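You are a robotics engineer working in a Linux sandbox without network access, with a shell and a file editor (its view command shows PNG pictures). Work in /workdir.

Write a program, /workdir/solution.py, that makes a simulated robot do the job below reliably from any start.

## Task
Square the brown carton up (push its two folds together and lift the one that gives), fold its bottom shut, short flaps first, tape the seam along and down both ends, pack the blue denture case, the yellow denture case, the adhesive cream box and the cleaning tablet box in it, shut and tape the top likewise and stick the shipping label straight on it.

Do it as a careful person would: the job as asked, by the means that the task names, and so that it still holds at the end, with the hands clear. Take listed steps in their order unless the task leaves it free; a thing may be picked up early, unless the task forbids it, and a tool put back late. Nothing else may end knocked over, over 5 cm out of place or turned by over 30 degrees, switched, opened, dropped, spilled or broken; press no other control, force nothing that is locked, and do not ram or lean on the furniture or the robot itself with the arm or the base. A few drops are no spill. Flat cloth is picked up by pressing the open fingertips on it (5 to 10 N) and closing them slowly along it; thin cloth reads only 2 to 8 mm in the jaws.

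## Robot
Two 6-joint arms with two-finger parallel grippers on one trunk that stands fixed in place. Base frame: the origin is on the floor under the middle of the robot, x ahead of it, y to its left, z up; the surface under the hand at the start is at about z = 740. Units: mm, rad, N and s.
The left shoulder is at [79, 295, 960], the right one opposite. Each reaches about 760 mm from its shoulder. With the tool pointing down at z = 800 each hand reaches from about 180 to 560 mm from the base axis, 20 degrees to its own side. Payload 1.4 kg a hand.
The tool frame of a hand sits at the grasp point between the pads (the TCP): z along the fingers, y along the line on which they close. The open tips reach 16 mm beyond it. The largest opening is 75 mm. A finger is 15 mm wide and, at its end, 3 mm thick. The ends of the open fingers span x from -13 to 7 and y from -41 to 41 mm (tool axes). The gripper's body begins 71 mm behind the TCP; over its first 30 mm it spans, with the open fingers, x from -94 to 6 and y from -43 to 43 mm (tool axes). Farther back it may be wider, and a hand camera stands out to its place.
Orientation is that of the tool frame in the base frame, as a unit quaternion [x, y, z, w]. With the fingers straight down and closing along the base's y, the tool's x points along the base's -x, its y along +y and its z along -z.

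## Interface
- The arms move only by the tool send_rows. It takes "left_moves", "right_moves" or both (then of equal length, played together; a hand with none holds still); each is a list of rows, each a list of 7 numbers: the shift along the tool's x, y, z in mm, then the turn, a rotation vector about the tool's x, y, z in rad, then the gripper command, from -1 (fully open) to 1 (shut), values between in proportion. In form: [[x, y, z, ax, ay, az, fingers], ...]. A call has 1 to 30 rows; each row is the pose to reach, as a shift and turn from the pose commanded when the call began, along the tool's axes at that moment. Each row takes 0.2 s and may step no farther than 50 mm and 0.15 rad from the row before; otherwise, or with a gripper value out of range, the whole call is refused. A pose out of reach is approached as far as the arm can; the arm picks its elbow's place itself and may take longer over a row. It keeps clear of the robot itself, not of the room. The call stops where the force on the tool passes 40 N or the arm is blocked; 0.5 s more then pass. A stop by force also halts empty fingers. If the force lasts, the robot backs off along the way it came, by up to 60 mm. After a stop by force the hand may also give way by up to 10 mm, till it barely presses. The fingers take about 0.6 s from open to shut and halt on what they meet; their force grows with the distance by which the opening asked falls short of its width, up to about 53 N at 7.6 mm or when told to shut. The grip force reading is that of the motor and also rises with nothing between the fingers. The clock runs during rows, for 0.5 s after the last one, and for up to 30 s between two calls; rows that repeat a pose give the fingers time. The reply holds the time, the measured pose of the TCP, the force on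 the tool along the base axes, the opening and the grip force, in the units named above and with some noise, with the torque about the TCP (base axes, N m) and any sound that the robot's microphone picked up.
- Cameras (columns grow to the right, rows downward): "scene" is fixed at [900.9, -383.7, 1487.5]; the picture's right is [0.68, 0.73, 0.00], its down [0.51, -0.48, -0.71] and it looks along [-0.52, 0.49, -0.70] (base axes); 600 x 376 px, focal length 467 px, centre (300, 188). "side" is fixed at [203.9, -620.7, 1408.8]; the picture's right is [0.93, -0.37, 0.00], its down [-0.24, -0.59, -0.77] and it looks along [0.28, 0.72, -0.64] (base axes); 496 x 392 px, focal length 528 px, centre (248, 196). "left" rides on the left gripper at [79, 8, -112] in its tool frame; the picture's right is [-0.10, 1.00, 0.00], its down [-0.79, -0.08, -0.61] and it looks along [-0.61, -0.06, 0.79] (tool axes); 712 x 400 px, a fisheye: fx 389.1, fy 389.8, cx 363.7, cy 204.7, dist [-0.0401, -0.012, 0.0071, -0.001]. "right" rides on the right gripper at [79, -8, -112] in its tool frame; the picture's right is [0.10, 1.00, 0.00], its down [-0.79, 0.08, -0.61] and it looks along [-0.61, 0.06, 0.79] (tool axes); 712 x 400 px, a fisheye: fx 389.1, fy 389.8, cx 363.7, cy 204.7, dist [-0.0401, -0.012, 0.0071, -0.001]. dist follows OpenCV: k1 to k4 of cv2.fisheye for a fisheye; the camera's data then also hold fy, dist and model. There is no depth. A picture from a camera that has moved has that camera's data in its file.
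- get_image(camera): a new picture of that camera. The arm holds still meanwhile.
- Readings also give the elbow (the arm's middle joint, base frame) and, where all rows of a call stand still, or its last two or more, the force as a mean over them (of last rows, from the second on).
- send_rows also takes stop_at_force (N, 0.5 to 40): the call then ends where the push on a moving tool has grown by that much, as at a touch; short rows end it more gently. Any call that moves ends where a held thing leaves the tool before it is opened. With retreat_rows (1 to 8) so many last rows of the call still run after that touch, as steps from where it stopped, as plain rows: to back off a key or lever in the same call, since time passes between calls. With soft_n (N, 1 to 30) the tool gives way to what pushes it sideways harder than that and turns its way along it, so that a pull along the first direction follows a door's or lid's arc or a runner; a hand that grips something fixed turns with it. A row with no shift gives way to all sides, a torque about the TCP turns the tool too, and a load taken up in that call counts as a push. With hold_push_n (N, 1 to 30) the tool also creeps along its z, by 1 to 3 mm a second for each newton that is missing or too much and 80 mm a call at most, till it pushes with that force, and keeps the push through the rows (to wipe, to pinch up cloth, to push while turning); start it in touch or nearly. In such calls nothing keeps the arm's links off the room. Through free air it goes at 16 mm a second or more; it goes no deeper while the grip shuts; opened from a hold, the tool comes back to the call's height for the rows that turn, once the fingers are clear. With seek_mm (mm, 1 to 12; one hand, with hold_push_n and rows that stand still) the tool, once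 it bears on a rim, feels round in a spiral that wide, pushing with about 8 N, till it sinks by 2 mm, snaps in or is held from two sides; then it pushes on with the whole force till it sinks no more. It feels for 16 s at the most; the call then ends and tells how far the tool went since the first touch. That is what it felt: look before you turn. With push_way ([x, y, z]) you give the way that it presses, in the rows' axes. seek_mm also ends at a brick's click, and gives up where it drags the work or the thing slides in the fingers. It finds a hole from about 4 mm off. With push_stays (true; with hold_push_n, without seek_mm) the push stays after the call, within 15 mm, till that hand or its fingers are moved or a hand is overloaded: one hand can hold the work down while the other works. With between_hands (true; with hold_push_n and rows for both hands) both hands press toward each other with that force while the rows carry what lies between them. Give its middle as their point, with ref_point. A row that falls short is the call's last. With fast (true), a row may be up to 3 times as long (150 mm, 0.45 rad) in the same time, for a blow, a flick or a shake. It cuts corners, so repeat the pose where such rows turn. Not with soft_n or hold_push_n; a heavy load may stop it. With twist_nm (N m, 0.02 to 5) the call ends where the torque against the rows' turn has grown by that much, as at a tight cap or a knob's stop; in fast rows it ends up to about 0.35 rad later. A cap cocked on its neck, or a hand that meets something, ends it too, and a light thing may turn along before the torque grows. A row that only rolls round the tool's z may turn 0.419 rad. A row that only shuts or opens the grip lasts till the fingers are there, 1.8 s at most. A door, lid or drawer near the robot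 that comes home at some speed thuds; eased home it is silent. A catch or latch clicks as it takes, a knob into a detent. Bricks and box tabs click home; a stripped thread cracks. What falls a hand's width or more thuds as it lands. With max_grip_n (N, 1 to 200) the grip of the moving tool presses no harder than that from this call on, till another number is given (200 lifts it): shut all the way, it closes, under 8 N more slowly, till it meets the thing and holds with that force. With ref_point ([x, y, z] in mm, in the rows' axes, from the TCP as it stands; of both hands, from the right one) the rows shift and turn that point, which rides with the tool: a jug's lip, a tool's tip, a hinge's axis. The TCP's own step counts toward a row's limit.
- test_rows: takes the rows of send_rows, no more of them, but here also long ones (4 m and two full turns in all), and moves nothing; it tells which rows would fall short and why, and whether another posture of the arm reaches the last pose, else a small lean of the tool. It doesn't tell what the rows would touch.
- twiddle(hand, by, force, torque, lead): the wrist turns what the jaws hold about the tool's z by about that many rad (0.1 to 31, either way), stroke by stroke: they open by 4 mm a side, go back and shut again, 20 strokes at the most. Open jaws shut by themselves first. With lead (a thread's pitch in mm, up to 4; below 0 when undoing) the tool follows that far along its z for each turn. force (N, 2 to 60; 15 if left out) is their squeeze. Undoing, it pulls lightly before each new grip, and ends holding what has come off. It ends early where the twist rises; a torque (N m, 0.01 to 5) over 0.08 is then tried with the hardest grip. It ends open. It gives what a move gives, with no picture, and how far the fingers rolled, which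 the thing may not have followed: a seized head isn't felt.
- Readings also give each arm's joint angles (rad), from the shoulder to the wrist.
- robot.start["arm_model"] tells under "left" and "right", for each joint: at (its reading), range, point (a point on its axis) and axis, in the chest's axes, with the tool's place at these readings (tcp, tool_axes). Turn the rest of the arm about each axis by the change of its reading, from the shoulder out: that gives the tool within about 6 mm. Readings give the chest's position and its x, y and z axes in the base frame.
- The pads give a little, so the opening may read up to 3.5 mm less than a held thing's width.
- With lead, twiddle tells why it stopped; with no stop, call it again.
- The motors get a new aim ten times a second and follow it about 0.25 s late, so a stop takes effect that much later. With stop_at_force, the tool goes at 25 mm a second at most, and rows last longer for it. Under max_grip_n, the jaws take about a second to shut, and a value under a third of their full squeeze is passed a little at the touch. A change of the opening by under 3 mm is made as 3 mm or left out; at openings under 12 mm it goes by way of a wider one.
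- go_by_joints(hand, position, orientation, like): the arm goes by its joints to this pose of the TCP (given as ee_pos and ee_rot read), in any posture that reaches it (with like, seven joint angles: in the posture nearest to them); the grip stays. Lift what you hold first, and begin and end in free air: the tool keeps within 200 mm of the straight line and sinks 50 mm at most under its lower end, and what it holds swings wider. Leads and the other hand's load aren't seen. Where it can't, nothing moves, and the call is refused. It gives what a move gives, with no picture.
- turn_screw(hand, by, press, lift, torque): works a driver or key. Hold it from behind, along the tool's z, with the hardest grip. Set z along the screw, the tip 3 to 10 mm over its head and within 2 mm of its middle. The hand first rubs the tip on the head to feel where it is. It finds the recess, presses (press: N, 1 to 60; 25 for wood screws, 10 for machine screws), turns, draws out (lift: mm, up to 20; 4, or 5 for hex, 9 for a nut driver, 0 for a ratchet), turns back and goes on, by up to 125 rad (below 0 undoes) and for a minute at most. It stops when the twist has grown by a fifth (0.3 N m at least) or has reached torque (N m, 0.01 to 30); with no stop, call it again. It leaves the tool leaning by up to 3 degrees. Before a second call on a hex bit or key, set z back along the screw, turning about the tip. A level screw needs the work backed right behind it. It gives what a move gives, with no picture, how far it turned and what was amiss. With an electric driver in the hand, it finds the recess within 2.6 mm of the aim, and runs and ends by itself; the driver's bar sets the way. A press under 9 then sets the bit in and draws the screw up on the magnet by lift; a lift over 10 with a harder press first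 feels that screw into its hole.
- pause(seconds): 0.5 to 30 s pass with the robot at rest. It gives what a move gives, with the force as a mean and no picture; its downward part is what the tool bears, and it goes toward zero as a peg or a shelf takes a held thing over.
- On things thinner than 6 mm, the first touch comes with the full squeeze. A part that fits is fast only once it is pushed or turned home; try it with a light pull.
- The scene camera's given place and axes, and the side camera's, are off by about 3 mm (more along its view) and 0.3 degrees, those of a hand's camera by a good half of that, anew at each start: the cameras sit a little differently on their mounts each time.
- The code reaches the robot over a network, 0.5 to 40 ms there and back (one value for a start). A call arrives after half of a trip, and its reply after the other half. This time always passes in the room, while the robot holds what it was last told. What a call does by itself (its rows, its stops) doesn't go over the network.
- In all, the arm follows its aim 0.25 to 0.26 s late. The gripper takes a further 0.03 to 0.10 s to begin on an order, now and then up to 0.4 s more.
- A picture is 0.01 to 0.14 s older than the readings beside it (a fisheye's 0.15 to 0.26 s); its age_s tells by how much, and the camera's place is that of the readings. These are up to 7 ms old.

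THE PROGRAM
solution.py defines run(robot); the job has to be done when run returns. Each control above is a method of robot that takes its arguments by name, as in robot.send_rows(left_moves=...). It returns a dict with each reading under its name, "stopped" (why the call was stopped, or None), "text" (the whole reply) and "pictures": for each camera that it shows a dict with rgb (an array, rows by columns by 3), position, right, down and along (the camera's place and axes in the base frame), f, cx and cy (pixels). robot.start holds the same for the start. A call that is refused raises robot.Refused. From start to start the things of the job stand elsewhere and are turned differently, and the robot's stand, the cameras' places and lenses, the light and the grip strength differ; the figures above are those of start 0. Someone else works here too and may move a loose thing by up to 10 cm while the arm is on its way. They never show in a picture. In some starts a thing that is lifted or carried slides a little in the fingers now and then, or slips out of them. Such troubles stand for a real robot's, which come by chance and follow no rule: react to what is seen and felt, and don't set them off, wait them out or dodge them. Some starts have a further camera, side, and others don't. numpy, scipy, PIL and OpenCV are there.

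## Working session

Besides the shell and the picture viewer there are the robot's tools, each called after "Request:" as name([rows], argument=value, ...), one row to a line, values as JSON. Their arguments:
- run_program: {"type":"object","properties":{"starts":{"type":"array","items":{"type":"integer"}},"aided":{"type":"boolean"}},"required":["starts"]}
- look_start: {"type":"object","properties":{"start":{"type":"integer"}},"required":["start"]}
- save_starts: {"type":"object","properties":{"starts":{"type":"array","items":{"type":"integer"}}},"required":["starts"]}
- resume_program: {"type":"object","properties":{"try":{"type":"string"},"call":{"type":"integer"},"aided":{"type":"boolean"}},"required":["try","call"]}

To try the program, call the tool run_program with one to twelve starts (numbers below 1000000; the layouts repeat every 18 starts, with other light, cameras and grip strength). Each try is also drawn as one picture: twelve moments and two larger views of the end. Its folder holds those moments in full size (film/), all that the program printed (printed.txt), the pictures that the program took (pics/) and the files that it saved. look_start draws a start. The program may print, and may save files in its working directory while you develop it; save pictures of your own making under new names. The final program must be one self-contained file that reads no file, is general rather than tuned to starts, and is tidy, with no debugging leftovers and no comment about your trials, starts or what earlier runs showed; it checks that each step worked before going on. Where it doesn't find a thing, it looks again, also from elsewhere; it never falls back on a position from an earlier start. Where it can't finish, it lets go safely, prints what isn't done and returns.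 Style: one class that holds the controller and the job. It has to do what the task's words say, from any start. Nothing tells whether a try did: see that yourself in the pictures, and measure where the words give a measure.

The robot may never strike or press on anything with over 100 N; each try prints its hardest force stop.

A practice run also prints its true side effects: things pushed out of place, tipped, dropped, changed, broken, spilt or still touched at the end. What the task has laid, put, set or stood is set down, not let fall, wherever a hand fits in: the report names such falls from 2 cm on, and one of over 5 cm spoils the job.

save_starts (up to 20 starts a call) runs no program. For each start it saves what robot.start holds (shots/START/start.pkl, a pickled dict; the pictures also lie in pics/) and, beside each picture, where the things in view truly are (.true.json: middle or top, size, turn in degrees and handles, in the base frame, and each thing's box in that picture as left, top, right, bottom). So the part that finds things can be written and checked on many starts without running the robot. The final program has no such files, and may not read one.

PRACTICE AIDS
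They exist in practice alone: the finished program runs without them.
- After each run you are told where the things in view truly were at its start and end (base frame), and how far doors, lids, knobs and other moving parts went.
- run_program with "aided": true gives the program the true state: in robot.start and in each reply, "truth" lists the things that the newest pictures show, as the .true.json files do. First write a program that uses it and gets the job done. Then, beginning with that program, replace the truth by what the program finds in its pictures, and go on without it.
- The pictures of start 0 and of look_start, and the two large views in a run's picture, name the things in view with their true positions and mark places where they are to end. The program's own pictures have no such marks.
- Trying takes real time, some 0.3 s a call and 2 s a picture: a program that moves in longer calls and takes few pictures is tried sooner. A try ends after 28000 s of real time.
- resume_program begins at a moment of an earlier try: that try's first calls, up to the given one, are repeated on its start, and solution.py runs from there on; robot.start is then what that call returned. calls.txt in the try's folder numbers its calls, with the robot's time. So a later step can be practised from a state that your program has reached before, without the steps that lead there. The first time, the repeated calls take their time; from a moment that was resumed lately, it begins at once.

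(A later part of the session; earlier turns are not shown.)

```bash
cd /workdir && cat f/55_turn* f/60_gun* f/70_pack*
```

```text
    # Turning over

    def plan_tumbling(self):
        """The carton's way through a quarter turn forward, and that of the fingertips on its long walls.
        The first turn ends far enough from the left shoulder for the second to begin."""
        (place, axes), room, share = self.at["carton"], self.room("carton"), np.linspace(0, 1, 7)
        bulk, first = (vec(0, 0, -33.5), EYE, vec(98, 73, 84.5)), wrap(heading(axes[:, 1]) - 90, 180)

        def carrying(x, y, yaw):
            across = turn(EZ, first + share * (yaw - first))
            turned = across @ turn(EY, 90 * share) @ turn(EZ, -first) @ axes
            high = TABLE + abs(turned[..., 2, :]) @ bulk[2] - turned[..., 2, :] @ bulk[0] + 8 * (share % 1 > 0)
            return vec(place[0] + share * (x - place[0]), place[1] + share * (y - place[1]), high), turned, across

        def pinching(path, off, behind, *ways):
            spots = {hand: vec(-behind, SIDE[hand] * (73.5 + off), -5 * axes[2, 2]) for hand in HANDS}
            return {hand: tool_at(path[0] + apply(path[2] @ turn(EY, 90 * share), spots[hand]), path[2] @ turn(EY, aim + sweep * share) @ turn(EX, SIDE[hand] * lean))
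                    for hand, (lean, aim, sweep) in zip(HANDS, (ways[:3], ways[3:]))}

        def score(*way):
            path = carrying(*way[:3])
            free, held = (pinching(path, off, *way[3:]) for off in (22 - 8 * share, 0))
            arms = [self.spheres(hand, joined(row(free[hand], [0, 6]), held[hand])) for hand in HANDS]
            box = row(within(path[:2], bulk)[:2], [2, 4, 6])
            if len(way[0]) == 1: say("   ", *(self.gaps(arm, room).min() for arm in arms), box_room(box, bulk[2], room)[0], self.on_bench(outline(row(box, [-1]), bulk[2], 2))[0])  #DEV
            spare = least(box_room(box, bulk[2], room), self.on_bench(outline(row(box, [-1]), bulk[2], 2)) + 38, 20)
            gaps = vec(self.gaps(arms[0], room, arms[1:]).min(-1), self.gaps(arms[1], room).min(-1), spare)
            cramped = (312 - size(held["left"][0][:, -1, :2] - (60, 300))).clip(0) * axes[2, 2]
            return (least(gaps, 26) / 2 + 2.5 * least(gaps, 7)).sum(-1) - cramped \
                - (abs(vec(*way) - (380, place[1], first, 38, *(47, 0, 75) * 2)) @ (0.07, 0.07, 0.2, 0.5, *(0.1, 0, 0.3) * 2))[:, 0]

        way, best = search(score, (310, 500), (-140, 260), (-20, 45), (26, 38), (30, 47), (85, 200), (28, 80), (30, 47), (85, 160), (68, 80), crowd=160, rounds=14)
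        say("pinch", first, way, best); best < 75 and score(*way[:, None, None])  #DEV
        path = carrying(*way[:3])
        return path, lambda off: pinching(path, off, *way[3:])

    def tumble(self):
        """Pinches the carton behind its middle, so that its own weight helps to turn it."""
        path, pinching = self.plan_tumbling()

        def hands(k, off=0):
            return {hand: row(way, k) for hand, way in pinching(off).items()}

        self.travel_both(hands(0, 22), 0)
        self.follow(15, **hands(0, 12))
        self.settle(*HANDS, rounds=1)
        self.move(4, **hands(0))
        for k in range(7):
            for hand in HANDS:
                self.press(hand, -9 * SIDE[hand] * path[2][k, :, 1])
            self.follow(20, **hands(k))
            self.show("gap %d" % size(self.point("left") - self.point("right")), "lr", (path[0][k], path[2][k]))  #DEV
            if size(self.point("left") - self.point("right")) < 130:
                break
        self.relax(*HANDS)
        self.move(**hands([k] * 3))
        self.move(6, **{hand: shifted(pose, times(vec(0, 25), EZ)) for hand, pose in hands(k, 14).items()})
        self.maybe = [(self.at["carton"], self.shear)]
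        self.put_carton(row(path[:2], -1))

    def turn_over(self):
        self.insist(self.tumble, lambda: self.at["carton"][1][2, 2] < -0.9, "the carton doesn't turn over", 6)
        self.lower, self.shear = np.full(4, 90.0), -self.shear
        self.put_carton(within(self.at["carton"], (np.zeros(3), turn(EY, 180))), np.zeros(4))

    # The tape gun

    def gun_reach(self, gun, *facings):
        """How much room the left hand has to take the gun those ways round."""
        grips = joined(*(withdrawn(within(gun, gun_grip(facing)), vec(0, 70)) for facing in facings))
        return self.gaps(self.spheres("left", grips, 55), self.room("gun"), table=TABLE - 20).min(-1)

    def take_gun(self, facing):
        def plan():
            if self.gun_reach(self.at["gun"], facing) < -18:
                raise RuntimeError("the tape gun is out of reach")
            return "left", 55, withdrawn(within(self.at["gun"], gun_grip(facing)), vec(70, 30, 0))

        for _ in range(4):
            _, path = self.approach("gun", plan)
            self.follow(15, left=row(path, [0, 1]))
            self.move(5, left=row(path, 2))
            self.show("at gun", "l", self.at["gun"])  #DEV
            self.jaws("left", 0)
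            self.hold("left", "gun", shifted(inverse(gun_grip(facing)), (self.pose("left")[0] - self.goal["left"][0]) * EZ))
            self.follow(18, left=shifted(row(path, 2), 70 * EZ))
            if self.grips("left"):
                return
            self.hold("left", None)
            self.move(left=row(path, 0))
            self.seek("gun")
        raise RuntimeError("the tape gun can't be taken")

    def check_gun(self, views):
        """Sees with the hand's own camera how far the gun has slid in the jaws, and with the other's how its roller has swung.
        Tells whether it sits well enough for taping."""
        def seat(slid, sunk, swung):
            return within((vec(slid, 0, sunk), turn(EY, swung)), self.seat["left"])

        def seen(name, *off):
            return shape(name, within(self.pose("left"), seat(*off)))

        if not self.grips("left"):
            raise RuntimeError("the tape gun has left the jaws")
        own, other = ([{**view, "clear": view["clear nearby"]}] for view in views[:2])
        (slid, *_), quality = self.fit("gun", lambda *off: seen("gun", *off), (0, 0, 0), (12, 6, 12), own, [])
        slid *= quality > FAINT
        first = quality  #DEV
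        fits = (self.fit("tape", lambda swung: seen("tape", slid, 0, swung), [guess], [span], other, []) for guess, span in ((0, 7), (-19, 12)))
        swung = next((found[0] for found, quality in fits if quality > GLIMPSED), 0)
        if abs(swung) < 6:
            self.hold("left", "gun", seat(slid, 0, swung))
        g, t = within(self.pose("left"), self.seat["left"]), TRUTH.get("red tape gun")  #DEV
        e0, e1 = ((vec(*t["centre"]) - g[0]) @ g[1], (vec(*t["handles"][0]) - g[0]) @ g[1]) if t else (EX, -EX)  #DEV
        say("  held", self.calls, slid, "q%d" % (100 * first), swung, "true x", e0[0] - 2.4, "roller", e0[2] + (e0[2] - e1[2]) * 142 / (e0[0] - e1[0]))  #DEV
        return abs(swung) < 6

    def ready_gun(self):
        """Lays the gun where the left hand can take it the other way round, as it must for taping."""
        def score(*where):
            gun = within(self.bench, level(*where, SHAPES["gun"][1]))
            laid = spheres_at(gun, GUN_SPHERES)
            return least(self.gun_reach(gun, 1, -1), clearance(laid, self.room("gun")), self.on_bench(spheres_at(gun, GUN_SPHERES[3:])), 15) \
                + ((laid[0] - self.bench[0]) @ self.bench[1][:, 1]).min((-1, -2)) / 10

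        if self.gun_home is None or self.gun_reach(self.at["gun"], 1) < -4:
            where, best = search(score, (-110, 80), (150, 340), (-90, -10))
            self.stage("gun rest %s %d" % (where, best))  #DEV
            self.take_gun(-1)
            self.gun_home = self.gun_home or self.at["gun"]
            self.lay("left", within(self.bench, level(*where, SHAPES["gun"][1])))

    def return_gun(self):
        self.stage("return gun")  #DEV
        self.take_gun(-1)
        self.lay("left", self.gun_home)
        self.seek("gun")
        if apart(self.at["gun"], self.gun_home) > 25:
            raise RuntimeError("the tape gun isn't back in its place")

    def taping_room(self, carton, swing):
        """How much room the gun and the left arm have along the seam."""
        gun, room = gun_on(carton, *np.vstack(list(SEAM.values())).T[:3], swing), self.room("carton")
        return least(self.gaps(self.spheres("left", within(gun, gun_grip(1)), laden=False), room).min(-1), clearance(spheres_at(gun, GUN_SPHERES), room))

    def taping_place(self):
        """A place for the carton, at which the left hand can draw the gun over it and the right hand can hold it."""
        room, high = self.room("carton"), self.at["carton"][0][2]
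        taking = all_of(self.spheres("left", joined(*(within(self.at["gun"], gun_grip(facing)) for facing in (1, -1))), 55, False))

        def score(x, y, yaw, swing):
            place = level(x, y, yaw, high)
            holder = self.spheres("right", across_seam(place, vec(15, 15, -15), vec(-30, 92, 14), vec(60, 50, 0), vec(58, 38, 38)), 14)
            gaps = vec(self.taping_room(place, swing) + 5, self.gaps(holder, room).min(-1) + 12, self.carton_room(x, y, yaw),
                       clearance(taking, [body(place, 100)])).clip(max=35)
            if len(x) == 1: say("   ", gaps[0])  #DEV
            return gaps.min(-1) + gaps.mean(-1) - (np.hypot(x - 390, y - 40) / 20 + abs(yaw - 28) / 5 + abs(holder_skew(place)) / 1.5 + swing)[:, 0]

        where, best = search(score, (300, 500), (-120, 260), (0, 45), (0, 12), crowd=48, rounds=12)
        say("station", where, best); score(*where[:, None, None])  #DEV
        return level(*where[:3], high)

    def tape(self):
        """Draws the gun up the near end, along the seam and down the far end, and tips it there to cut.
        Tells how often the tape was heard to run on each of the three."""
        def gun(*where):
            swings = np.arange(13)
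            swing = np.argmax(least(self.taping_room(self.at["carton"], swings[:, None]), 10) - swings / 2)
            self.swing = swing  #DEV
            return self.holding("left", gun_on(self.at["carton"], *where, swing))

        def roll(part):
            self.heard = ""
            for *where, along, up in SEAM[part]:
                self.press("left", self.at["carton"][1] @ vec(along, 0, up), within(self.seat["left"], (ROLLER, EYE))[0])
                self.follow(12 if along or up else 25, left=gun(*where))
                self.show("tape", "l", self.at["carton"])  #DEV
                if self.behind("left") > 40 or not self.grips("left"):
                    raise RuntimeError("the tape gun doesn't go along the seam")
            sounds.append(self.heard.replace("heard: ", "").replace("rip", "r").replace("snap", "S")); say("swing", self.swing) if self.swing and "end" in part else 0  #DEV
            return self.heard.count("rip")

        def bring():
            for _ in range(4):
                self.travel("left", gun(*SEAM["near end"][0][:3]))
                self.settle(*HANDS, rounds=1)
                views = self.look()
                if self.check_gun(views):
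                    return self.spot_carton(views[1:])
                self.stage("REGRIP")  #DEV
                self.lay("left", self.at["gun"])
                self.take_gun(1)
            raise RuntimeError("the tape gun droops in the jaws")

        sounds = []  #DEV
        near = top = 0
        for spare in 2, 1, 0:
            bring()
            near += roll("near end")
            felt = within(inverse(self.at["carton"]), (self.point("left", self.push["left"][1]), EYE))[0][0] - SEAM["near end"][-1][0]
            self.put_carton(within(self.at["carton"], (np.clip(felt, 0, 12) * EX, EYE)))
            top += roll("near top")
            if top > 1 and near >= spare:
                break
            self.relax("left")
            self.move(left=gun(vec(-40, -40, -135), vec(64, 85, 85), 85))
        else:
            raise RuntimeError("the tape doesn't stick")
        self.lift_off()
        top += roll("top")
        self.move(right=across_seam(self.at["carton"], -15, vec(100, 14), vec(50, 25)))
        self.follow(12, right=across_seam(self.at["carton"], -15, 14, 3))
        self.press("right", -11 * EZ, HEEL)
        self.settle("right", rounds=1)
        self.spot_carton(self.look("right", *self.offset))
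        far = roll("far end") + roll("cut")
        self.relax("left")
        self.move(left=gun(vec(114, 150, 150), vec(12, 12, 90), 58))
        self.lift_off()
        say("TAPED", " / ".join(sounds))  #DEV
        return vec(near, top, far)

    def close_end(self):
        """Shuts and tapes the upper end; goes over it again while tape is missing and more still sticks."""
        laid = 0
        for _ in range(3):
            self.ready_gun()
            self.shut_end()
            self.stage("take gun")  #DEV
            self.take_gun(1)
            self.stage("tape")  #DEV
            more = self.tape()
            laid += more
            self.lay("left", self.at["gun"])
            self.seek("carton")
            if self.upper.min() > 70 and all(laid >= ((2, 10, 2) if more.any() else (1, 7, 1))):
                return self.put_carton(self.at["carton"], np.full(4, 90))
        raise RuntimeError("the tape doesn't hold")

    # Packing

    def plan_taking(self, name, room, freedom, rest, *bounds):
        """The best way to pick a box up and to do the rest. freedom limits how far the jaws are off its middle, lean, tilt and twist.
        Gives the room to spare, the hand, its opening and its path, and what rest gives besides its own room and its liking."""
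        box, plans = within(self.at[name], HULLS[name][0]), []
        half, wide = box[2], min(75, 2 * box[2][1] + 14 + freedom[3])
        for hand, facing, flip in itertools.product(HANDS, (0, 180), (0, 180)):
            def plan(along, lean, tilt, twist, *way):
                grip = tool_at(vec(along, 0, half[2] - 12 - abs(tilt) * half[1] / 90), turn(EY, lean) @ frame(-EZ, EY))
                path = within((box[0], box[1] @ turn(EZ, facing + twist) @ turn(EX, tilt)), grip)
                path = shifted(withdrawn(path, vec(60, 14, 0, 20)), times(vec(0, 0, 0, 45), EZ))
                arm = self.spheres(hand, path, wide)
                own = least(self.gaps(arm, room, table=TABLE - 5).min(-1) - 3, 3 * box_gap(arm, box)[:, 1:3].min((-1, -2)) - 9, 12)
                spare, liking, *more = rest(hand, arm, grip, flip, tilt, *way)
                return own + spare + liking - (abs(along) / 8 + abs(lean) / 20 + abs(tilt) / 4 + abs(twist) / 6)[:, 0], least(own, spare), path, *more

            if size((box[0] - vec(60, 300 * SIDE[hand], 0))[:2]) < 760:
                rival = max([-10] + [other[0] for other in plans])
                way, best = search(lambda *way: plan(*way)[0], *((-most, most) for most in freedom), *bounds, crowd=64, rounds=16, rival=rival)
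                _, (spare,), *paths = plan(*way[:, None, None])
                plans.append((best, spare, hand, wide, *((places[0], axes[0]) for places, axes in map(rows, paths))))
                if getattr(self, "loud", 0): say("    ", hand, facing, flip, way.round(), best, spare)  #DEV
        if not plans:
            raise RuntimeError(f"the {name} is out of reach")
        return max(plans, key=lambda plan: plan[0])[1:]

    def setting_room(self, hand, name, grip, laid, boxes):
        """The room to spare for a box that goes along a path, and for the hand that holds it."""
        arm = self.spheres(hand, within(laid, grip), GOODS[name][1] + 8)
        return least(3 * self.gaps(arm, boxes, table=TABLE - 5).min(-1) - 3, clearance(outline(laid, GOODS[name] / 2, 2), boxes) + 4, 12)

    def plan_packing(self, name):
        carton, (*slot, yaw, play), half, out = self.at["carton"], SLOTS[name], GOODS[name] / 2, np.linspace(0, 1, 6)
        boxes = self.room(name, "carton") + walls(carton)

        def rest(hand, arm, grip, flip, slant, tilt, pitch, slide, *entry):
            axes = turn(EZ, yaw + flip) @ spin(vec(tilt * (1 - out / 2), pitch, 0))
            low = np.maximum(apply(np.abs(axes), half)[..., 2] + 2, half[2] + (16 if slot[2] < -40 else 8))
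            places = times(1 - out, vec(*slot) + times(slide, turn(EZ, yaw)[:, 0])) + times(out, vec(*entry, 135))
            laid = within(carton, (places + times(low, EZ), axes))
            return self.setting_room(hand, name, grip, laid, boxes), 0, within(laid, grip), laid

        return self.plan_taking(name, self.room(name), (15, 45, 6, 12), rest, (-27, 27), (-10, 10), (-play, play), (-50, 50), (-30, 30))

    def plan_fetching(self, name):
        """A way to set a box down where a hand can take it from straight above."""
        room, half = self.room(name), GOODS[name] / 2

        def rest(hand, arm, grip, flip, tilt, u, v, yaw):
            laid = resting(within(self.bench, (vec(u, v, vec(2, 60)), EYE))[0], turn(EZ, yaw + flip) @ turn(EX, tilt / 2), half)
            above = np.max([self.gaps(self.spheres(either, (laid[0][:, :1], leaning(0, 0, yaw + vec(0, 180))), 75), room, table=0) for either in HANDS], (0, 2))
            spare = least(self.setting_room(hand, name, grip, laid, [grown(box, 12) for box in room]), self.on_bench(outline(laid, half, 2)))
            return spare, least(above, 25), within(laid, grip), laid

        return self.plan_taking(name, room, LOOSE_GRIP, rest, (-120, 150), (-340, 300), (-110, 110))

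    def packing_place(self, name):
        """A place for the open carton between the arms, which leaves a hand room to take that box and lets it reach in."""
        *slot, twist, _ = SLOTS[name]

        def rest(hand, arm, grip, flip, tilt, x, y, yaw):
            place, axes = level(x, y, yaw, self.at["carton"][0][2]), turn(EZ, twist + flip)
            laid = within(place, (slot + times(vec(30, 165), EZ), axes @ turn(EX, np.clip(slot @ axes[:, 1], -22, 22))))
            reach = self.spheres(hand, within(laid, (grip[0], frame(-EZ, EY))))[2].min(-1).clip(-20, 10)
            spare = least(self.carton_room(x, y, yaw), clearance(arm, [grown(body(place, 118), vec(0, 18, 12))]), 20)
            return spare, reach - 10 - (np.hypot(x - 340, y - 50) / 15 + abs(yaw - 39) / 4 + apart(place, self.at["carton"]) / 15)[:, 0], place

        return row(self.plan_taking(name, self.room(name, "carton"), LOOSE_GRIP, rest, (290, 480), (-160, 300), (10, 70))[-1], 0)

    def plan_box(self, name, needed):
        """The way into the carton if it has the needed room, else perhaps one to a better place; and which of them it is.
        The carton is moved first where that helps."""
        spare, *plan = self.plan_packing(name)
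        say("plan", name, plan[0], spare)  #DEV
        if spare < 5:
            self.bring_carton(self.packing_place(name))
            self.open_wide()
            spare, *plan = self.plan_packing(name)
            say("plan", name, plan[0], spare)  #DEV
        if spare < needed:
            easier, *other = self.plan_fetching(name)
            say("fetch", other[0], easier)  #DEV
            if easier > max(spare + 2, -16):
                return *other, False
        if spare < -12:
            raise RuntimeError(f"there is no room to take the {name}")
        return *plan, True

    def carry(self, name, needed):
        """Takes a box into the carton, or to a better place. Tells whether it was let go in the carton."""
        hand, taking, setting, laid, packing = self.approach(name, lambda: self.plan_box(name, needed))
        upper = np.arange(len(setting[0]) // 2, len(setting[0]))
        self.make_way(hand, row(setting, [-1, 0]))
        self.follow(20, **{hand: withdrawn(row(taking, 2), vec(55, 22))})
        self.move(5, **{hand: row(taking, 2)})
        for near in 0, 5, 8:
            self.settle(hand, rounds=int(self.behind(hand) > near))
        self.show("at " + name, hand[0], self.at[name])  #DEV
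        if self.behind(hand) > 12 or not GOODS[name][2] - 6 < self.jaws(hand, 0, max_grip_n=12) < GOODS[name][1] + 12:
            say("MISSED", self.now[hand + "_opening"])  #DEV
            self.jaws(hand, 75, max_grip_n=200)
            self.move(**{hand: row(taking, 0)})
            return False
        say("width", self.now[hand + "_opening"])  #DEV
        self.hold(hand, name, within(inverse(row(setting, 0)), row(laid, 0)))
        self.move(8, **{hand: row(taking, 3)})
        if self.grips(hand):
            self.travel(hand, row(setting, -1))
        arrived = self.grips(hand)
        if arrived:
            self.settle(hand, rounds=1)
            if not (self.follow(30, **{hand: row(setting, upper[::-1])}) and self.move(9, **{hand: row(setting, 0)}) and self.behind(hand) < 22 - 2 * needed):
                self.move(12, **{hand: row(setting, upper)})
                raise RuntimeError(f"the {name} doesn't go down")
            self.settle(hand, rounds=int(3 < self.behind(hand) < 14))
            self.show("down", hand[0], self.at["carton"])  #DEV
            self.peek(hand); say("     item", (EVER[name]["centre"] - row(laid, 0)[0]) @ self.at["carton"][1], EVER[name]["tilt"])  #DEV
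            self.at[name] = level(*placing(row(laid, 0)), TABLE + SHAPES[name][1])
            self.jaws(hand, GOODS[name][1] + (8 if packing else 16))
            self.move(12, **{hand: setting})
        self.hold(hand, None)
        self.jaws(hand, GOODS[name][1] + 16, max_grip_n=200)
        return arrived and packing

    def spot_inside(self, name, views):
        """Where a box best shows in the carton, in the carton's axes, and how well."""
        x, y, under, yaw, _ = SLOTS[name]

        def pose(*place):
            return level(*place, under + SHAPES[name][1])

        place, quality = self.fit(name, lambda *place: shape(name, within(self.at["carton"], pose(*place))), (x, y, yaw), (45, 35, 40), views, walls(self.at["carton"]))
        say("     in", place, "q%d" % (100 * quality))  #DEV
        return pose(*place), quality

    def pack(self):
        """The easiest of the three lower boxes goes in first; the last box lies on them."""
        self.open_wide()
        demands = {name: [-12, -12, -6, -3, 0, 3] for name in GOODS}
        while waiting := [name for name in GOODS if name not in self.load]:
            name = waiting[0] if len(waiting) < 3 else max(waiting[:-1], key=lambda name: self.plan_packing(name)[0])
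            if not demands[name]:
                raise RuntimeError(f"the {name} can't be taken")
            self.stage(name)  #DEV
            packed = self.carry(name, demands[name].pop())
            pose, quality = self.spot_inside(name, self.seek("carton"))
            if packed or quality > SEEN:
                self.load[name], self.things[name] = pose, []
            else:
                self.seek(name)
            say("  inside", *(((EVER[n]["centre"] - self.at["carton"][0]) @ self.at["carton"][1]).round() for n in self.load), [round(EVER[n]["tilt"]) for n in self.load])  #DEV
```

```bash
cd /workdir && cat f/80_label* f/85_job* f/dev0.py f/dev1.py m.sh x1.py dry.sh ds.sh; cat t_dry.py
```

```text
    # The label

    def plan_labelling(self, spot):
        """The right hand's ways to take the label by its free end and to lay it on the spot."""
        label, room = self.at["label"], self.room("label", "carton")

        def taking(pitch, yaw, side):
            lifts = vec(80, 0, 0, 0, 25, 110) + sin(pitch) * vec(0, 0, 0, 21, 21, 0)
            return label_grip(shifted(label, times(lifts, EZ)), pitch + vec(15, 0, 0, 0, 15, 15), yaw, side, vec(30, 45, 0, -2, -5, -30))

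        def laying(pitch, yaw, side):
            return label_grip(shifted(spot, times(vec(120, 70, 25, 8, 8), EZ)), pitch, yaw, side, vec(-70, -45, -8, 0, 50))

        def score(low, steep, *way):
            arm = self.spheres("right", taking(low, *way), 24)
            return least(self.gaps(arm, self.room("label")).min(-1), self.gaps(self.spheres("right", laying(steep, *way)), room).min(-1), 20) \
                - (low / 5 + abs(steep - 35) / 5 + abs(way[0]) / 6)[:, 0]

        (low, steep, *way), best = search(score, (0, 45), (30, 50), (-50, 50), (-1, 1))
        say("label", vec(low, steep, *way), best)  #DEV
        return "right", 24, taking(low, *way), laying(steep, *way)

    def label_at(self, pose, views):
        """How far from that pose the label is shifted and turned, and how well it shows there."""
        found = self.fit("label", lambda *off: shape("label", within(pose, level(*off, 0))), (0, 0, 0), (20, 20, 12), views, [])  #DEV
        say("   label at", found[0], "q%d" % (100 * found[1]))  #DEV
        return self.fit("label", lambda *off: shape("label", within(pose, level(*off, 0))), (0, 0, 0), (20, 20, 12), views, [])

    def lay_label(self, spot):
        """The right hand peels the label off and lays it on the spot, and lets go while the left holds it down."""
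        _, path, laying = self.approach("label", lambda: self.plan_labelling(spot))
        self.move(right=row(path, 1))
        self.settle("right")
        for _ in range(3):
            self.follow(12, right=row(path, [2, 3]))
            if self.jaws("right", 0) < 1.2:
                break
            self.jaws("right", 24)
            path = shifted(path, -7 * self.at["label"][1][:, 0])
            self.move(right=row(path, 2))
        self.lab("gripped", self.at["label"])  #DEV
        self.move(6, right=row(path, [4, 5]))
        self.lab("peeled", self.at["label"])  #DEV
        self.make_way("right", laying)
        self.travel("right", row(laying, 0))
        self.settle("right")
        if self.label_at(self.at["label"], self.look("left", *self.offset))[1] > SEEN:
            raise RuntimeError("the label stays on its feeder")
        self.follow(15, right=row(laying, [1, 2, 3]))
        self.lab("laid", spot)  #DEV
        self.load["label"], self.things["label"] = within(inverse(self.at["carton"]), spot), self.things["label"][:1]
        self.dab(spot, 48, 24)
        self.jaws("right", 10)
        self.move(5, right=row(laying, 4))
        self.lab("let go", spot)  #DEV
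        self.move(right=withdrawn(self.goal["right"], 60))
        self.ease_off()
        self.watch("right", spot[0], self.spheres("left", shifted(self.goal["left"], times(vec(0, -75), spot[1][:, 0]))))

    def dab(self, spot, *places):
        """The left fingertips press the label on, to both sides of those places along it, and stay on the last."""
        room, still = self.room("carton"), [self.standing("right")]
        points = vec(np.repeat(places, 2), np.resize((19, -19, -19, 19), 2 * len(places)), 0)

        def touching(*lean):
            return within(spot, tool_at(points, leaning(*lean)))

        def score(*lean):
            return least(self.gaps(self.spheres("left", touching(*lean)), room, still).min(-1), 25) - np.hypot(*lean[:2])[:, 0] / 3

        lean, best = search(score, (-22, 22), (-28, 28), (-180, 180), crowd=32)
        say("rub", lean, best)  #DEV
        path = touching(*lean)
        self.travel("left", shifted(row(path, 0), 25 * EZ), 0)
        for k in range(len(points)):
            self.ease_off()
            self.follow(25, left=shifted(row(path, k), 15 * EZ))
            self.move(5, left=shifted(row(path, k), -EZ))
            self.press("left", -10 * EZ)
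            self.settle("left", rounds=1)
            self.show("dab", "l", spot)  #DEV

    def ease_off(self):
        if self.push["left"][0].any():
            self.relax("left")
            self.move(left=shifted(self.goal["left"], 18 * EZ))

    def stick_label(self):
        self.stage("label")  #DEV
        spot = within(self.at["carton"], (vec(0, 0, 50), EYE))
        if "label" in self.load:
            self.dab(spot, 48, 24, 0, -26, -49)
        else:
            self.lay_label(spot)
            self.dab(spot, 0, -26, -49)
        self.ease_off()
        views = self.seek("carton")
        (*_, askew), quality = self.label_at(within(self.at["carton"], self.load["label"]), views)
        self.lab("done", spot)  #DEV
        if quality < GLIMPSED or abs(askew) > 6:
            raise RuntimeError("the label isn't straight on the carton")

    # The job

    def let_go(self):
        """Puts back what the hands carry, and draws them off what they touch."""
        self.relax(*HANDS)
        for hand in sorted(HANDS, key=lambda hand: not self.held[hand]):
            with contextlib.suppress(RuntimeError, self.robot.Refused):
                self.give_way(hand, 25)
                if self.held[hand] and self.grips(hand):
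                    self.lay(hand, self.at[self.held[hand]])
                self.hold(hand, None)
                self.jaws(hand, max(self.opening[hand], 25), max_grip_n=200)
                if clearance(self.standing(hand), self.room()) < 20:
                    self.move(**{hand: shifted(withdrawn(self.goal[hand], vec(30, 70)), times(vec(4, 25), EZ))})

    def achieve(self, step):
        """Does a step of the job, after a trouble anew from what is seen; gives the first trouble if it can't be done."""
        troubles = []
        while len(troubles) < 4:
            try:
                if any(self.held.values()):
                    raise RuntimeError("a hand isn't free")
                if troubles and "carton" in self.at:
                    self.spot("gun", self.seek("carton"))
                return step()
            except Exception as trouble:
                if type(trouble) is not RuntimeError: import traceback; say("CRASH", traceback.format_exc())  #DEV
                self.stage("TROUBLE " + str(trouble)); self.peek()  #DEV
                troubles.append(trouble)
                self.let_go()
        return troubles[0]

    def work(self):
        steps = {"finding the things": self.get_bearings, "squaring the carton": self.square_up, "laying the tape gun ready": self.ready_gun,
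                 "standing the carton on end": self.stand_up,
                 "nothing": lambda: None,  #DEV
                 "shutting and taping its bottom": self.close_end, "turning it over": self.turn_over, "packing it": self.pack,
                 "shutting and taping its top": self.close_end, "sticking the label on": self.stick_label}
        steps = dict(list(steps.items())[FIRST:LAST])  #DEV
        for k, step in enumerate(steps.values()):
            if trouble := self.achieve(step):
                print(f"Not done, as {trouble}:", ", ".join(list(steps)[k:]))
                self.stage("FAILED " + str(trouble))  #DEV
                break
        if LAST < 11: return self.stage("END")  #DEV
        if self.gun_home and (trouble := self.achieve(self.return_gun)):
            print(f"Not done, as {trouble}: putting the tape gun back")
        self.stage("END")  #DEV


import pickle
np.set_printoptions(precision=1, suppress=True, linewidth=200)
DBG = open("dbg.txt", "w")
EVER = {}
TRUTH, LOG, STATES = {}, [], open("states.pkl", "wb")


def say(*a):
    print(*[round(float(k), 1) if isinstance(k, (float, np.floating)) else k for k in a], file=DBG, flush=True)


def true_frame(T):
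    """Full pose from the truth: z toward the bottom flaps, and the shear."""
    shear = next((T[n]["now"] - 90 for n in ("left wall", "right wall") if n in T), 0)
    names = [n for w, s in (("left wall", "left"), ("brown carton", "front"), ("right wall", "right"), ("back wall", "back")) for n in (w, s + " bottom flap", s + " top flap")]
    ang = lambda k: [T[n]["now"] if n in T else 0 for n in names[k::3]]
    boxes = panels((np.zeros(3), EYE), shear, ang(1), ang(2))
    A, B = (np.array(v, float) for v in zip(*[(box[0], T[n]["centre"]) for n, box in zip(names, boxes) if n in T]))
    R = Rotation.align_vectors(B - B.mean(0), A - A.mean(0))[0].as_matrix()
    return (B.mean(0) - R @ A.mean(0), R), shear, vec(*ang(1)), vec(*ang(2)), size((A - A.mean(0)) @ R.T - B + B.mean(0)).max()


def carton_error(T, pose, shear, upper):
    true, s, up, low, bad = true_frame(T)
    if true[1][:, 2] @ pose[1][:, 2] < 0:
        true, s, up = (true[0], true[1] @ turn(EX, 180)), -s, low[[0, 3, 2, 1]]
    if true[1][:, 0] @ pose[1][:, 0] < 0:
        true, up = (true[0], true[1] @ turn(EZ, 180)), up[[2, 3, 0, 1]]
    return [true[0].round(), round(heading(true[1][:, 0])), "err", (pose[0] - true[0]).round(), spun(pose[1] @ true[1].T).round(), "shear", s, "%+d" % round(shear - s), "flaps", up.round(), (upper - up).round()] + ["STALE"] * int(bad > 6)

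    def noted(self, name, arguments):
        self.calls = getattr(self, "calls", 0) + 1
        pickle.dump((self.calls, pickle.dumps({"was": {k: v for k, v in self.now.items() if k not in ("pictures", "text")}, **{k: v for k, v in vars(self).items() if k not in ("robot", "now", "views", "was") and not callable(v)}})), STATES)
        STATES.flush()
        for t in self.now.get("truth") or []:
            old = EVER.get(t["name"])
            if old and size(vec(*t["centre"]) - old["centre"]) > 12 and "label" not in t["name"].split()[1:] and "door" not in t["name"] and not any(n and n in t["name"] for n in (*self.held.values(), *self.load)) \
                    and ("carton" not in t["name"] or min(size(self.reading(h)[0] - t["centre"]) for h in HANDS) > 230 and name != "get_image"):
                say("MOVED", self.calls, t["name"], vec(*t["centre"]) - old["centre"], round(t["yaw"] - old["yaw"]), [round(size(self.reading(h)[0] - old["centre"])) for h in HANDS])
            TRUTH[t["name"].replace("brown carton ", "")] = EVER[t["name"].replace("brown carton ", "")] = t
        extra = [l for l in self.now["text"].split("\n") if l and not l.startswith(("time", "left_", "right_", "chest", "left joints", "right joints", "stops so far", "hardest press", "head pan"))]
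        if extra == ["heard: rip"]:
            print("rip%d" % self.calls, end=" ", file=DBG, flush=True)
        elif extra and name != "get_image":
            say("TEXT", self.calls, *extra)

    def show(self, tag="", hands="", ref=None):
        T = {t["name"].replace("brown carton ", ""): t for t in self.now.get("truth") or []}
        out = [self.calls, tag] + ["".join(w[0] for w in n.split()).replace("f", "F", n.startswith("front")) + "=%d" % t["now"] for n, t in sorted(T.items())
                                   if "now" in t and "door" not in n and "back wall" != n != "right wall" and abs(t["now"]) > 1.5]
        if "inside" in T:
            out += [T["inside"]["top"], "%d" % T["inside"]["yaw"]]
        elif ref is not None:
            out += [((vec(*T[n]["centre"]) - ref[0]) @ ref[1]).round() for n in ("back wall", "brown carton") if n in T][:1]
        if "brown carton" in T:
            out += ["t%d" % T["brown carton"]["tilt"]]
        for h in HANDS:
            if h[0] in hands:
                p, R = self.pose(h)
                spot = self.push[h][1]
                G = EYE if ref is None else ref[1]
                out += ["|" + h[0], ((self.point(h, spot) - (0 if ref is None else ref[0])) @ G).round() + 0, "e", ((self.point(h, spot) - within(self.goal[h], (spot, EYE))[0]) @ G).round() + 0,
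                        round(size(spun(R @ self.goal[h][1].T))), "F", (self.felt(h, spot) @ G).round() + 0]
        say(*out)

    def peek(self, *cameras):
        for camera in cameras or ("side", "scene"):
            if camera in self.robot.start["pictures"] or camera != "side" or True:
                try:
                    self.call("get_image", camera=camera)
                except self.robot.Refused:
                    pass

    def stage(self, text):
        say("STAGE", getattr(self, "calls", 0), "%ds" % self.now["time"], text)

    def restore(self):
        vars(self).update(pickle.loads(SAVED))

    def lab(self, tag, ref):
        self.peek("side", "right")
        t = TRUTH.get("shipping label")
        if t: say("   label", (vec(*t["centre"]) - ref[0]) @ ref[1], wrap(t["yaw"] - heading(ref[1][:, 0]), 90), {k: v for k, v in t.items() if k in ("tilt", "foot_top_z", "size")})
        self.show(tag, "r", ref)

    def keep(self, view):
        if type(self.robot).__name__ == "Fake": return
        with open("views.pkl", "ab") as f:
            pickle.dump({**{k: v for k, v in view.items() if k not in ("planes", "rgb", "clear", "clear nearby")}, "png": cv2.imencode(".png", view["rgb"])[1], "clear": cv2.imencode(".png", view["clear"])[1],
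                         "call": getattr(self, "calls", 0), "truth": self.now.get("truth")}, f)

    def judge(self, name, quality):
        T, out = TRUTH, []
        try:
            if name == "flat":
                f = T["front bottom flap"]; v = unit(vec(*f["axis"]) * (1, 1, 0)); u = np.cross(v, EZ); c = vec(*f["pivot"]) + 48 * u - 70 * v
                out = [placing(self.at["carton"]) - vec(*c[:2], heading(u))]
            elif name == "carton":
                out = carton_error(T, self.at["carton"], self.shear, self.upper)
            else:
                t = T[{"label": "shipping label", "gun": "red tape gun"}.get(name, name)]
                e = placing(self.at[name]) - vec(*t["centre"][:2], t["yaw"]); e[2] = wrap(e[2], 90); out = [e]
        except (KeyError, ValueError) as e:
            pass
        say("  seen", self.calls if hasattr(self, "calls") else 0, name[:6], "q%d" % (100 * quality), *out)

    def felt(self, hand, spot=TIP):
        q, w = self.angles(hand), np.array([0.35, 1.0, 0.8, 0.09, 0.1, 0.08])
        torque = STIFFNESS * self.lag(hand)
        torque = torque - self.torque(hand, q, self.weight[hand]) - friction(q, torque) * self.drag[hand]
        return np.linalg.lstsq(jacobian(hand, q, spot)[:, :3] / w[:, None], torque / w, rcond=None)[0]
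#!/bin/bash
# dev build: m.sh exp.py [run call]   (with run and call, b.restore() takes up the controller's state of that moment)
cd /workdir; cat f/0*.py f/dev0.py f/1*.py f/2*.py f/dev1.py f/[3-8]*.py "$1" > solution.py 2>/dev/null
[ -n "$2" ] && python3 - "$2" "$3" >> solution.py <<'PY'
import pickle, sys, glob
f = open(glob.glob('runs/%s*/states.pkl' % sys.argv[1])[0], 'rb')
while True:
    n, state = pickle.load(f)
    if n == int(sys.argv[2]):
        print("\nSAVED =", repr(state)); break
PY
python3 -m py_compile solution.py


def run(robot):
    if "SAVED" in globals():
        b = Packer.__new__(Packer); b.restore(); b.robot, b.now = robot, {**b.was, **robot.start}
        if not hasattr(b, "held"):
            b.held, b.seat, b.load = {}, {}, {}
            for h in HANDS: b.hold(h, None)
    else:
        b = Packer(robot)
    b.work()
#!/bin/bash
# dry.sh first last layouts... : plans offline in a copy, output in dry/N.txt
cd /workdir; rm -rf /tmp/dry; mkdir -p /tmp/dry; cp solution.py lib.py fake.py t_dry.py bench.pkl /tmp/dry; ln -s /workdir/shots /tmp/dry/shots; cd /tmp/dry
a=$1; b=$2; shift; shift
echo $@ | tr ' ' '\n' | OMP_NUM_THREADS=1 OPENBLAS_NUM_THREADS=1 xargs -P ${P:-2} -I{} sh -c "nice python3 -c 'from t_dry import *; dry({}, $a, $b)' > /workdir/dry/{}.txt 2>&1"
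#!/bin/bash
cd /workdir; for n in ${@:-$(seq 0 17)}; do echo -n "$n: "; python3 - $n <<'P'
import sys,re
out=[]; L=open('dry/%s.txt'%sys.argv[1]).read().split('\n'); h=[]; pair=[]
for l in L:
    w=l.split()
    if not w or w[:2]==['label','at']: continue
    if w[0]=='hoist': h.append(float(w[-1]))
    elif w[0]=='pair':
        pair.append(float(w[-1]))
        if len(pair)%4==0 and min(pair[-2:])<4: out.append('pair%d:%d'%(len(pair)//4,min(pair[-2:])))
    elif w[0]=='set': out.append('C%s%d'%(w[-2][0],float(w[-1])))
    elif w[0] in('squaring','station','long','second','pinch','label','rub') and float(w[-1])<5: out.append(w[0]+':'+w[-1])
    elif w[0]=='plan': out.append(w[1][:2]+w[-2][0].upper()+':%d'%float(w[-1]))
    elif w[0]=='fetch': out.append('f%s:%d'%(w[1][0].upper(),float(w[-1])))
    elif w[0]=='travel': out.append('T%s%s'%(w[1][0],w[2])+re.sub(r'\.? +',',',l[l.index('['):]))
    elif 'TROUBLE' in l or 'Error' in l: out.append('!'+' '.join(w[4:] if 'TROUBLE' in l else w))
print('hoist:%d'%max(h+[-20]),*out, '' if 'return gun' in ' '.join(L) else 'UNFINISHED')
P
done
"""Plans the whole job on true layouts, with an ideal robot and perfect sight."""
from lib import *
import time
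def ideal(s):
    b = layout(s); r = b.robot
    b.spot = lambda name, v: b.put(name, b.at[name]) or True; b.look = lambda *a: [{'clear nearby': 0}] * 2; r.text = 'heard: rip'; b.noted = lambda *a: setattr(b, 'calls', 0)
    b.spot_carton = lambda v: True; b.fit = lambda name, model, guess, *a: (vec(*guess), 0.6); b.show = b.lab = b.peek = lambda *a: None
    def square():
        flat = flat_under(*b.at['carton'][0][:2], heading(-b.at['carton'][1][:, 2])); _, place, slide, _ = b.plan_squaring(flat); b.shear = 0
        b.put_carton(lying(within(place, (-slide * EY, EYE)), 90))
    b.square = square; tape = b.tape; b.tape = lambda: tape() + 10
    for n in GOODS: S.EVER[n] = dict(centre=np.zeros(3), tilt=0)
    b.point = lambda hand, spot=TIP: within(b.goal[hand], (spot, EYE))[0]; b.behind = lambda h: 0; b.correct = lambda h: None; b.press = lambda *a: None
    return b
def dry(s, first=1, last=11):
    b = ideal(s)
    for k in range(first, min(last, 10)):
        pickle.dump({k: v for k, v in vars(b).items() if not callable(v)}, open('/workdir/dry/%d_%d.pkl' % (s, k), 'wb'))
        S.FIRST, S.LAST = k, k + 1 + (k == 9 and last > 10); b.work()
    return b
def moment(s, k):
    b = ideal(s); vars(b).update(pickle.load(open('/workdir/dry/%d_%d.pkl' % (s, k), 'rb'))); return b
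def why(b, hand, path, opening, without=(), extra={}):
    sp = b.spheres(hand, path, opening); q = motor_angles(hand, rows(path), b.error[hand])[0]
    out = {'margin': (sp[2].min(), q[sp[2].argmin()].round()), 'table': ((sp[0][..., 2] - sp[1]).min() - TABLE, '')}
    for n, bs in {**b.things, 'trunk': TRUNK, **extra}.items():
        if bs and n not in without:
            g = np.array([box_gap(sp, x) for x in bs]); k = np.unravel_index(g.argmin(), g.shape); out[n] = (g.min(), 'box %d row %d sph %d' % (k[0], k[-2], k[-1]))
    print(hand, *['%s %.1f %s;' % (n[:8], *v) for n, v in sorted(out.items(), key=lambda t: t[1][0])[:5]])
if __name__ == '__main__':
    for s in map(int, sys.argv[1:]):
        t = time.time(); print('start', s); b = dry(s); print(round(time.time() - t), 's real', round(b.robot.t), 's sim')
```

```bash
cd /workdir && ./final.sh && awk 'length>120' final.py | wc -l && awk 'length>130' final.py | wc -l; which black yapf autopep8 ruff flake8 pyflakes pylint; python3 -V; cat lib.py fake.py | head -120
```

```text
  1997  12909 107205 final.py
unused __init__
never loaded __init__
plan_pair 810 {'best'}
watch 983 {'best'}
plan_squaring 1146 {'best'}
fold_long_flaps 1399 {'best'}
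plan_tumbling 1504 {'best'}
ready_gun 1611 {'best'}
taping_place 1637 {'best'}
plan_labelling 1864 {'best'}
dab 1914 {'best'}
rest 1756 {'arm', 'slant'}
rest 1769 {'arm'}
rest 1781 {'tilt'}
longest [160, 162, 162, 163, 164, 166, 166, 168, 173, 173] 52 149
149
93
Python 3.13.15
"""Loads the dev build for offline tests."""
import sys, subprocess, json
import fake
import solution as S
from solution import *
S.DBG = sys.stdout
def packer(s=5):
    return Packer(fake.Fake(s))
def views(run):
    import glob, pickle
    f, out = open(glob.glob('runs/%s/views.pkl' % run)[0], 'rb'), []
    try:
        while True:
            v = pickle.load(f); v['rgb'] = cv2.imdecode(v.pop('png'), 1); v['clear'] = cv2.imdecode(v['clear'], 0)
            v['planes'] = cv2.split(sharpened(v['rgb'])); out.append(v)
            v['T'] = {t['name'].replace('brown carton ', ''): t for t in v.pop('truth') or []}
    except EOFError:
        return out
def draw(v, boxes=(), scale=1):
    im = cv2.resize((v['rgb'] * (0.55 + 0.45 * v['clear'][..., None]) + (1 - v['clear'][..., None]) * vec(0, 0, 50)).astype(np.uint8), None, fx=scale, fy=scale, interpolation=cv2.INTER_CUBIC)
    for box in boxes:
        C = within(box[:2], (CORNERS * box[2], EYE))[0]
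        for i in range(8):
            for k in (1, 2, 4):
                if not i & k: cv2.polylines(im, [(((to_pixels(v, np.linspace(C[i], C[i | k], 9)) + .5) * scale - .5).clip(-3000, 3000) * 8).astype(np.int32)], False, (0, 255, 0), 1, cv2.LINE_AA, 3)
    return im
def states(run):
    import glob, pickle
    f, out = open(glob.glob('runs/%s*/states.pkl' % run)[0], 'rb'), {}
    try:
        while True:
            n, s = pickle.load(f); out[n] = pickle.loads(s)
    except EOFError:
        return out
def truth(s):
    import glob
    T = {}
    for f in glob.glob('shots/%d/pics/*.true.json' % s):
        t = json.load(open(f))
        for x in (t if isinstance(t, list) else t['things']): T[x['name'].replace('brown carton ', '')] = x
    return T
def flat_of(T):
    f = T['front bottom flap']; v = vec(*f['axis']) * (1, 1, 0); v = unit(v); u = np.cross(v, EZ); c = vec(*f['pivot']) + 48 * u - 70 * v; c[2] = 740
    return c, turn(EZ, heading(u))
def layout(s):
    import pickle
    b = packer(s); T = truth(s); flat = flat_of(T); b.bench = pickle.load(open('bench.pkl', 'rb'))[s]
    for n in GOODS: b.put(n, (vec(*T[n]['centre']), turn(EZ, T[n]['yaw'])))
    L = T['shipping label']; R = turn(EZ, L['yaw']); d = R[:, 1] * np.sign(R[:, 1] @ flat[1][:, 0])
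    b.put('label', (vec(*L['centre']), turn(EZ, heading(d))))
    g = T.get('red tape gun'); b.put('gun', (vec(*g['centre']), turn(EZ, g['yaw'])) if g else within(b.bench, (vec(45, 282, 29), turn(EZ, 5))))
    b.things.update({n: [within(b.bench, x)] for n, x in FURNITURE.items()})
    b.put_carton(lying(flat, 2))
    return b
def shot(s):
    import pickle
    return pickle.load(open('shots/%d/start.pkl' % s, 'rb'))
def sheet(ims, cols, path='v/a.png', scale=1):
    h, w = max(i.shape[0] for i in ims), max(i.shape[1] for i in ims); out = np.zeros((h * -(-len(ims) // cols), w * cols, 3), np.uint8)
    for k, i in enumerate(ims): out[k // cols * h:k // cols * h + i.shape[0], k % cols * w:k % cols * w + i.shape[1]] = i
    cv2.imwrite(path, cv2.resize(out[..., ::-1], None, fx=scale, fy=scale, interpolation=cv2.INTER_AREA))
def rect(view, pose, u=(-300, 700), v=(-700, 500), mm=3, z=0):
    U, V = np.meshgrid(np.arange(u[1], u[0], -mm), np.arange(v[1], v[0], -mm), indexing='ij')
    px = to_pixels(view, within(pose, (vec(U, V, z), EYE))[0]).astype(np.float32)
    return cv2.remap(view['rgb'], px[..., 0], px[..., 1], cv2.INTER_LINEAR)
def top(boxes, spheres=(), text='', x=(100, 800), y=(-400, 700), mm=2.2):
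    im = np.full((int((x[1] - x[0]) / mm), int((y[1] - y[0]) / mm), 3), 255, np.uint8)
    px = lambda p: np.int32(vec(y[1] - p[..., 1], x[1] - p[..., 0]) / mm)
    for k in range(-400, 801, 100):
        cv2.line(im, px(vec(k, -400)).tolist(), px(vec(k, 700)).tolist(), (225, 225, 225)); cv2.line(im, px(vec(0, k)).tolist(), px(vec(900, k)).tolist(), (225, 225, 225) if k else (150, 150, 150))
    col = {'blue': (0, 0, 255), 'yell': (220, 180, 0), 'clea': (160, 0, 200), 'adhe': (0, 160, 0), 'gun': (255, 0, 0), 'cart': (150, 90, 30)}
    for n, box in ([(n, x) for n, xs in boxes.items() for x in xs] if isinstance(boxes, dict) else [('', b) for b in boxes]):
        cv2.polylines(im, [cv2.convexHull(px(within(box[:2], (CORNERS * box[2], EYE))[0]))], True, col.get(n[:4], (90, 90, 90)), 1)
    for c, r in spheres:
        for p, k in zip(c.reshape(-1, 3), np.resize(r, c.size // 3)): cv2.circle(im, px(p).tolist(), int(k / mm), (0, 150, 150))
    cv2.putText(im, str(text), (5, 22), 0, 0.7, (0, 0, 0), 2); im[:, -1] = 0; im[-1] = 0
    return im
def at(St, c):
    s = St[c]; b = Packer.__new__(Packer); vars(b).update(s); b.now = s['was']; return b
def peeked(run, c, St):
    import glob
    calls=[int(l.split()[0]) for l in open('runs/%s/calls.txt'%run) if 'get_image' in l]
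    p=sorted(glob.glob('runs/%s/pics/*.png'%run),key=lambda p:int(p.split('/')[-1].split('_')[0]))[calls.index(c)-len(calls)]
    cam=p.split('_')[-1][:-4]; b=at(St,c); b.keep=lambda v:0; b.now['pictures']={cam:{**json.load(open(p[:-4]+'.json')),'rgb':cv2.imread(p)[...,::-1].copy()}}
    return b,b.view(cam)
"""An ideal robot for offline use."""
import sys, json, time, pickle, numpy as np
from scipy.spatial.transform import Rotation as Rot
class Fake:
    Refused = KeyError
    def __init__(s, start=5):
        s.start = pickle.load(open('shots/%d/start.pkl' % start, 'rb'))
        s.P = {h: (np.array(s.start[h + '_ee_pos']), Rot.from_quat(s.start[h + '_ee_rot']).as_matrix()) for h in ('left', 'right')}; s.truth = []; s.t = 0
    def reply(s):
        import solution as S
        r = dict(stopped=None, text=getattr(s, "text", ""), pictures=s.start['pictures'], truth=s.truth, time=s.t)
        for h, (p, R) in s.P.items():
            r.update({h + "_ee_pos": list(p), h + "_ee_rot": list(Rot.from_matrix(R).as_quat()), h + "_opening": 31.0, h + "_grip_force": 0, h + "_contact_force": [0, 0, 0],
                      h + "_joint angles": np.insert(np.radians(S.solve(h, (p, R))[0]), 2, 0)})
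        return r
    def send_rows(s, left_moves=None, right_moves=None, **k):
        s.t += 0.5 + 0.2 * len(left_moves or right_moves)
        for h, m in (("left", left_moves), ("right", right_moves)):
            if m:
                a = np.vstack([np.zeros(7), m]); assert len(m) <= 30 and np.linalg.norm(np.diff(a[:, :3], axis=0), axis=1).max() < 50
                assert (Rot.from_rotvec(a[1:, 3:6]) * Rot.from_rotvec(a[:-1, 3:6]).inv()).magnitude().max() < .15
                p, R = s.P[h]; s.P[h] = p + R @ m[-1][:3], R @ Rot.from_rotvec(m[-1][3:6]).as_matrix()
        return s.reply()
    def go_by_joints(s, hand, position, orientation, **k):
        s.P[hand] = np.array(position), Rot.from_quat(orientation).as_matrix(); return s.reply()
    def pause(s, seconds): s.t += seconds; return s.reply()
    def get_image(s, **k): return s.reply()which: no black in (/usr/local/sbin:/usr/local/bin:/usr/sbin:/usr/bin:/sbin:/bin)
which: no yapf in (/usr/local/sbin:/usr/local/bin:/usr/sbin:/usr/bin:/sbin:/bin)
which: no autopep8 in (/usr/local/sbin:/usr/local/bin:/usr/sbin:/usr/bin:/sbin:/bin)
which: no ruff in (/usr/local/sbin:/usr/local/bin:/usr/sbin:/usr/bin:/sbin:/bin)
which: no flake8 in (/usr/local/sbin:/usr/local/bin:/usr/sbin:/usr/bin:/sbin:/bin)
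which: no pyflakes in (/usr/local/sbin:/usr/local/bin:/usr/sbin:/usr/bin:/sbin:/bin)
which: no pylint in (/usr/local/sbin:/usr/local/bin:/usr/sbin:/usr/bin:/sbin:/bin)
```

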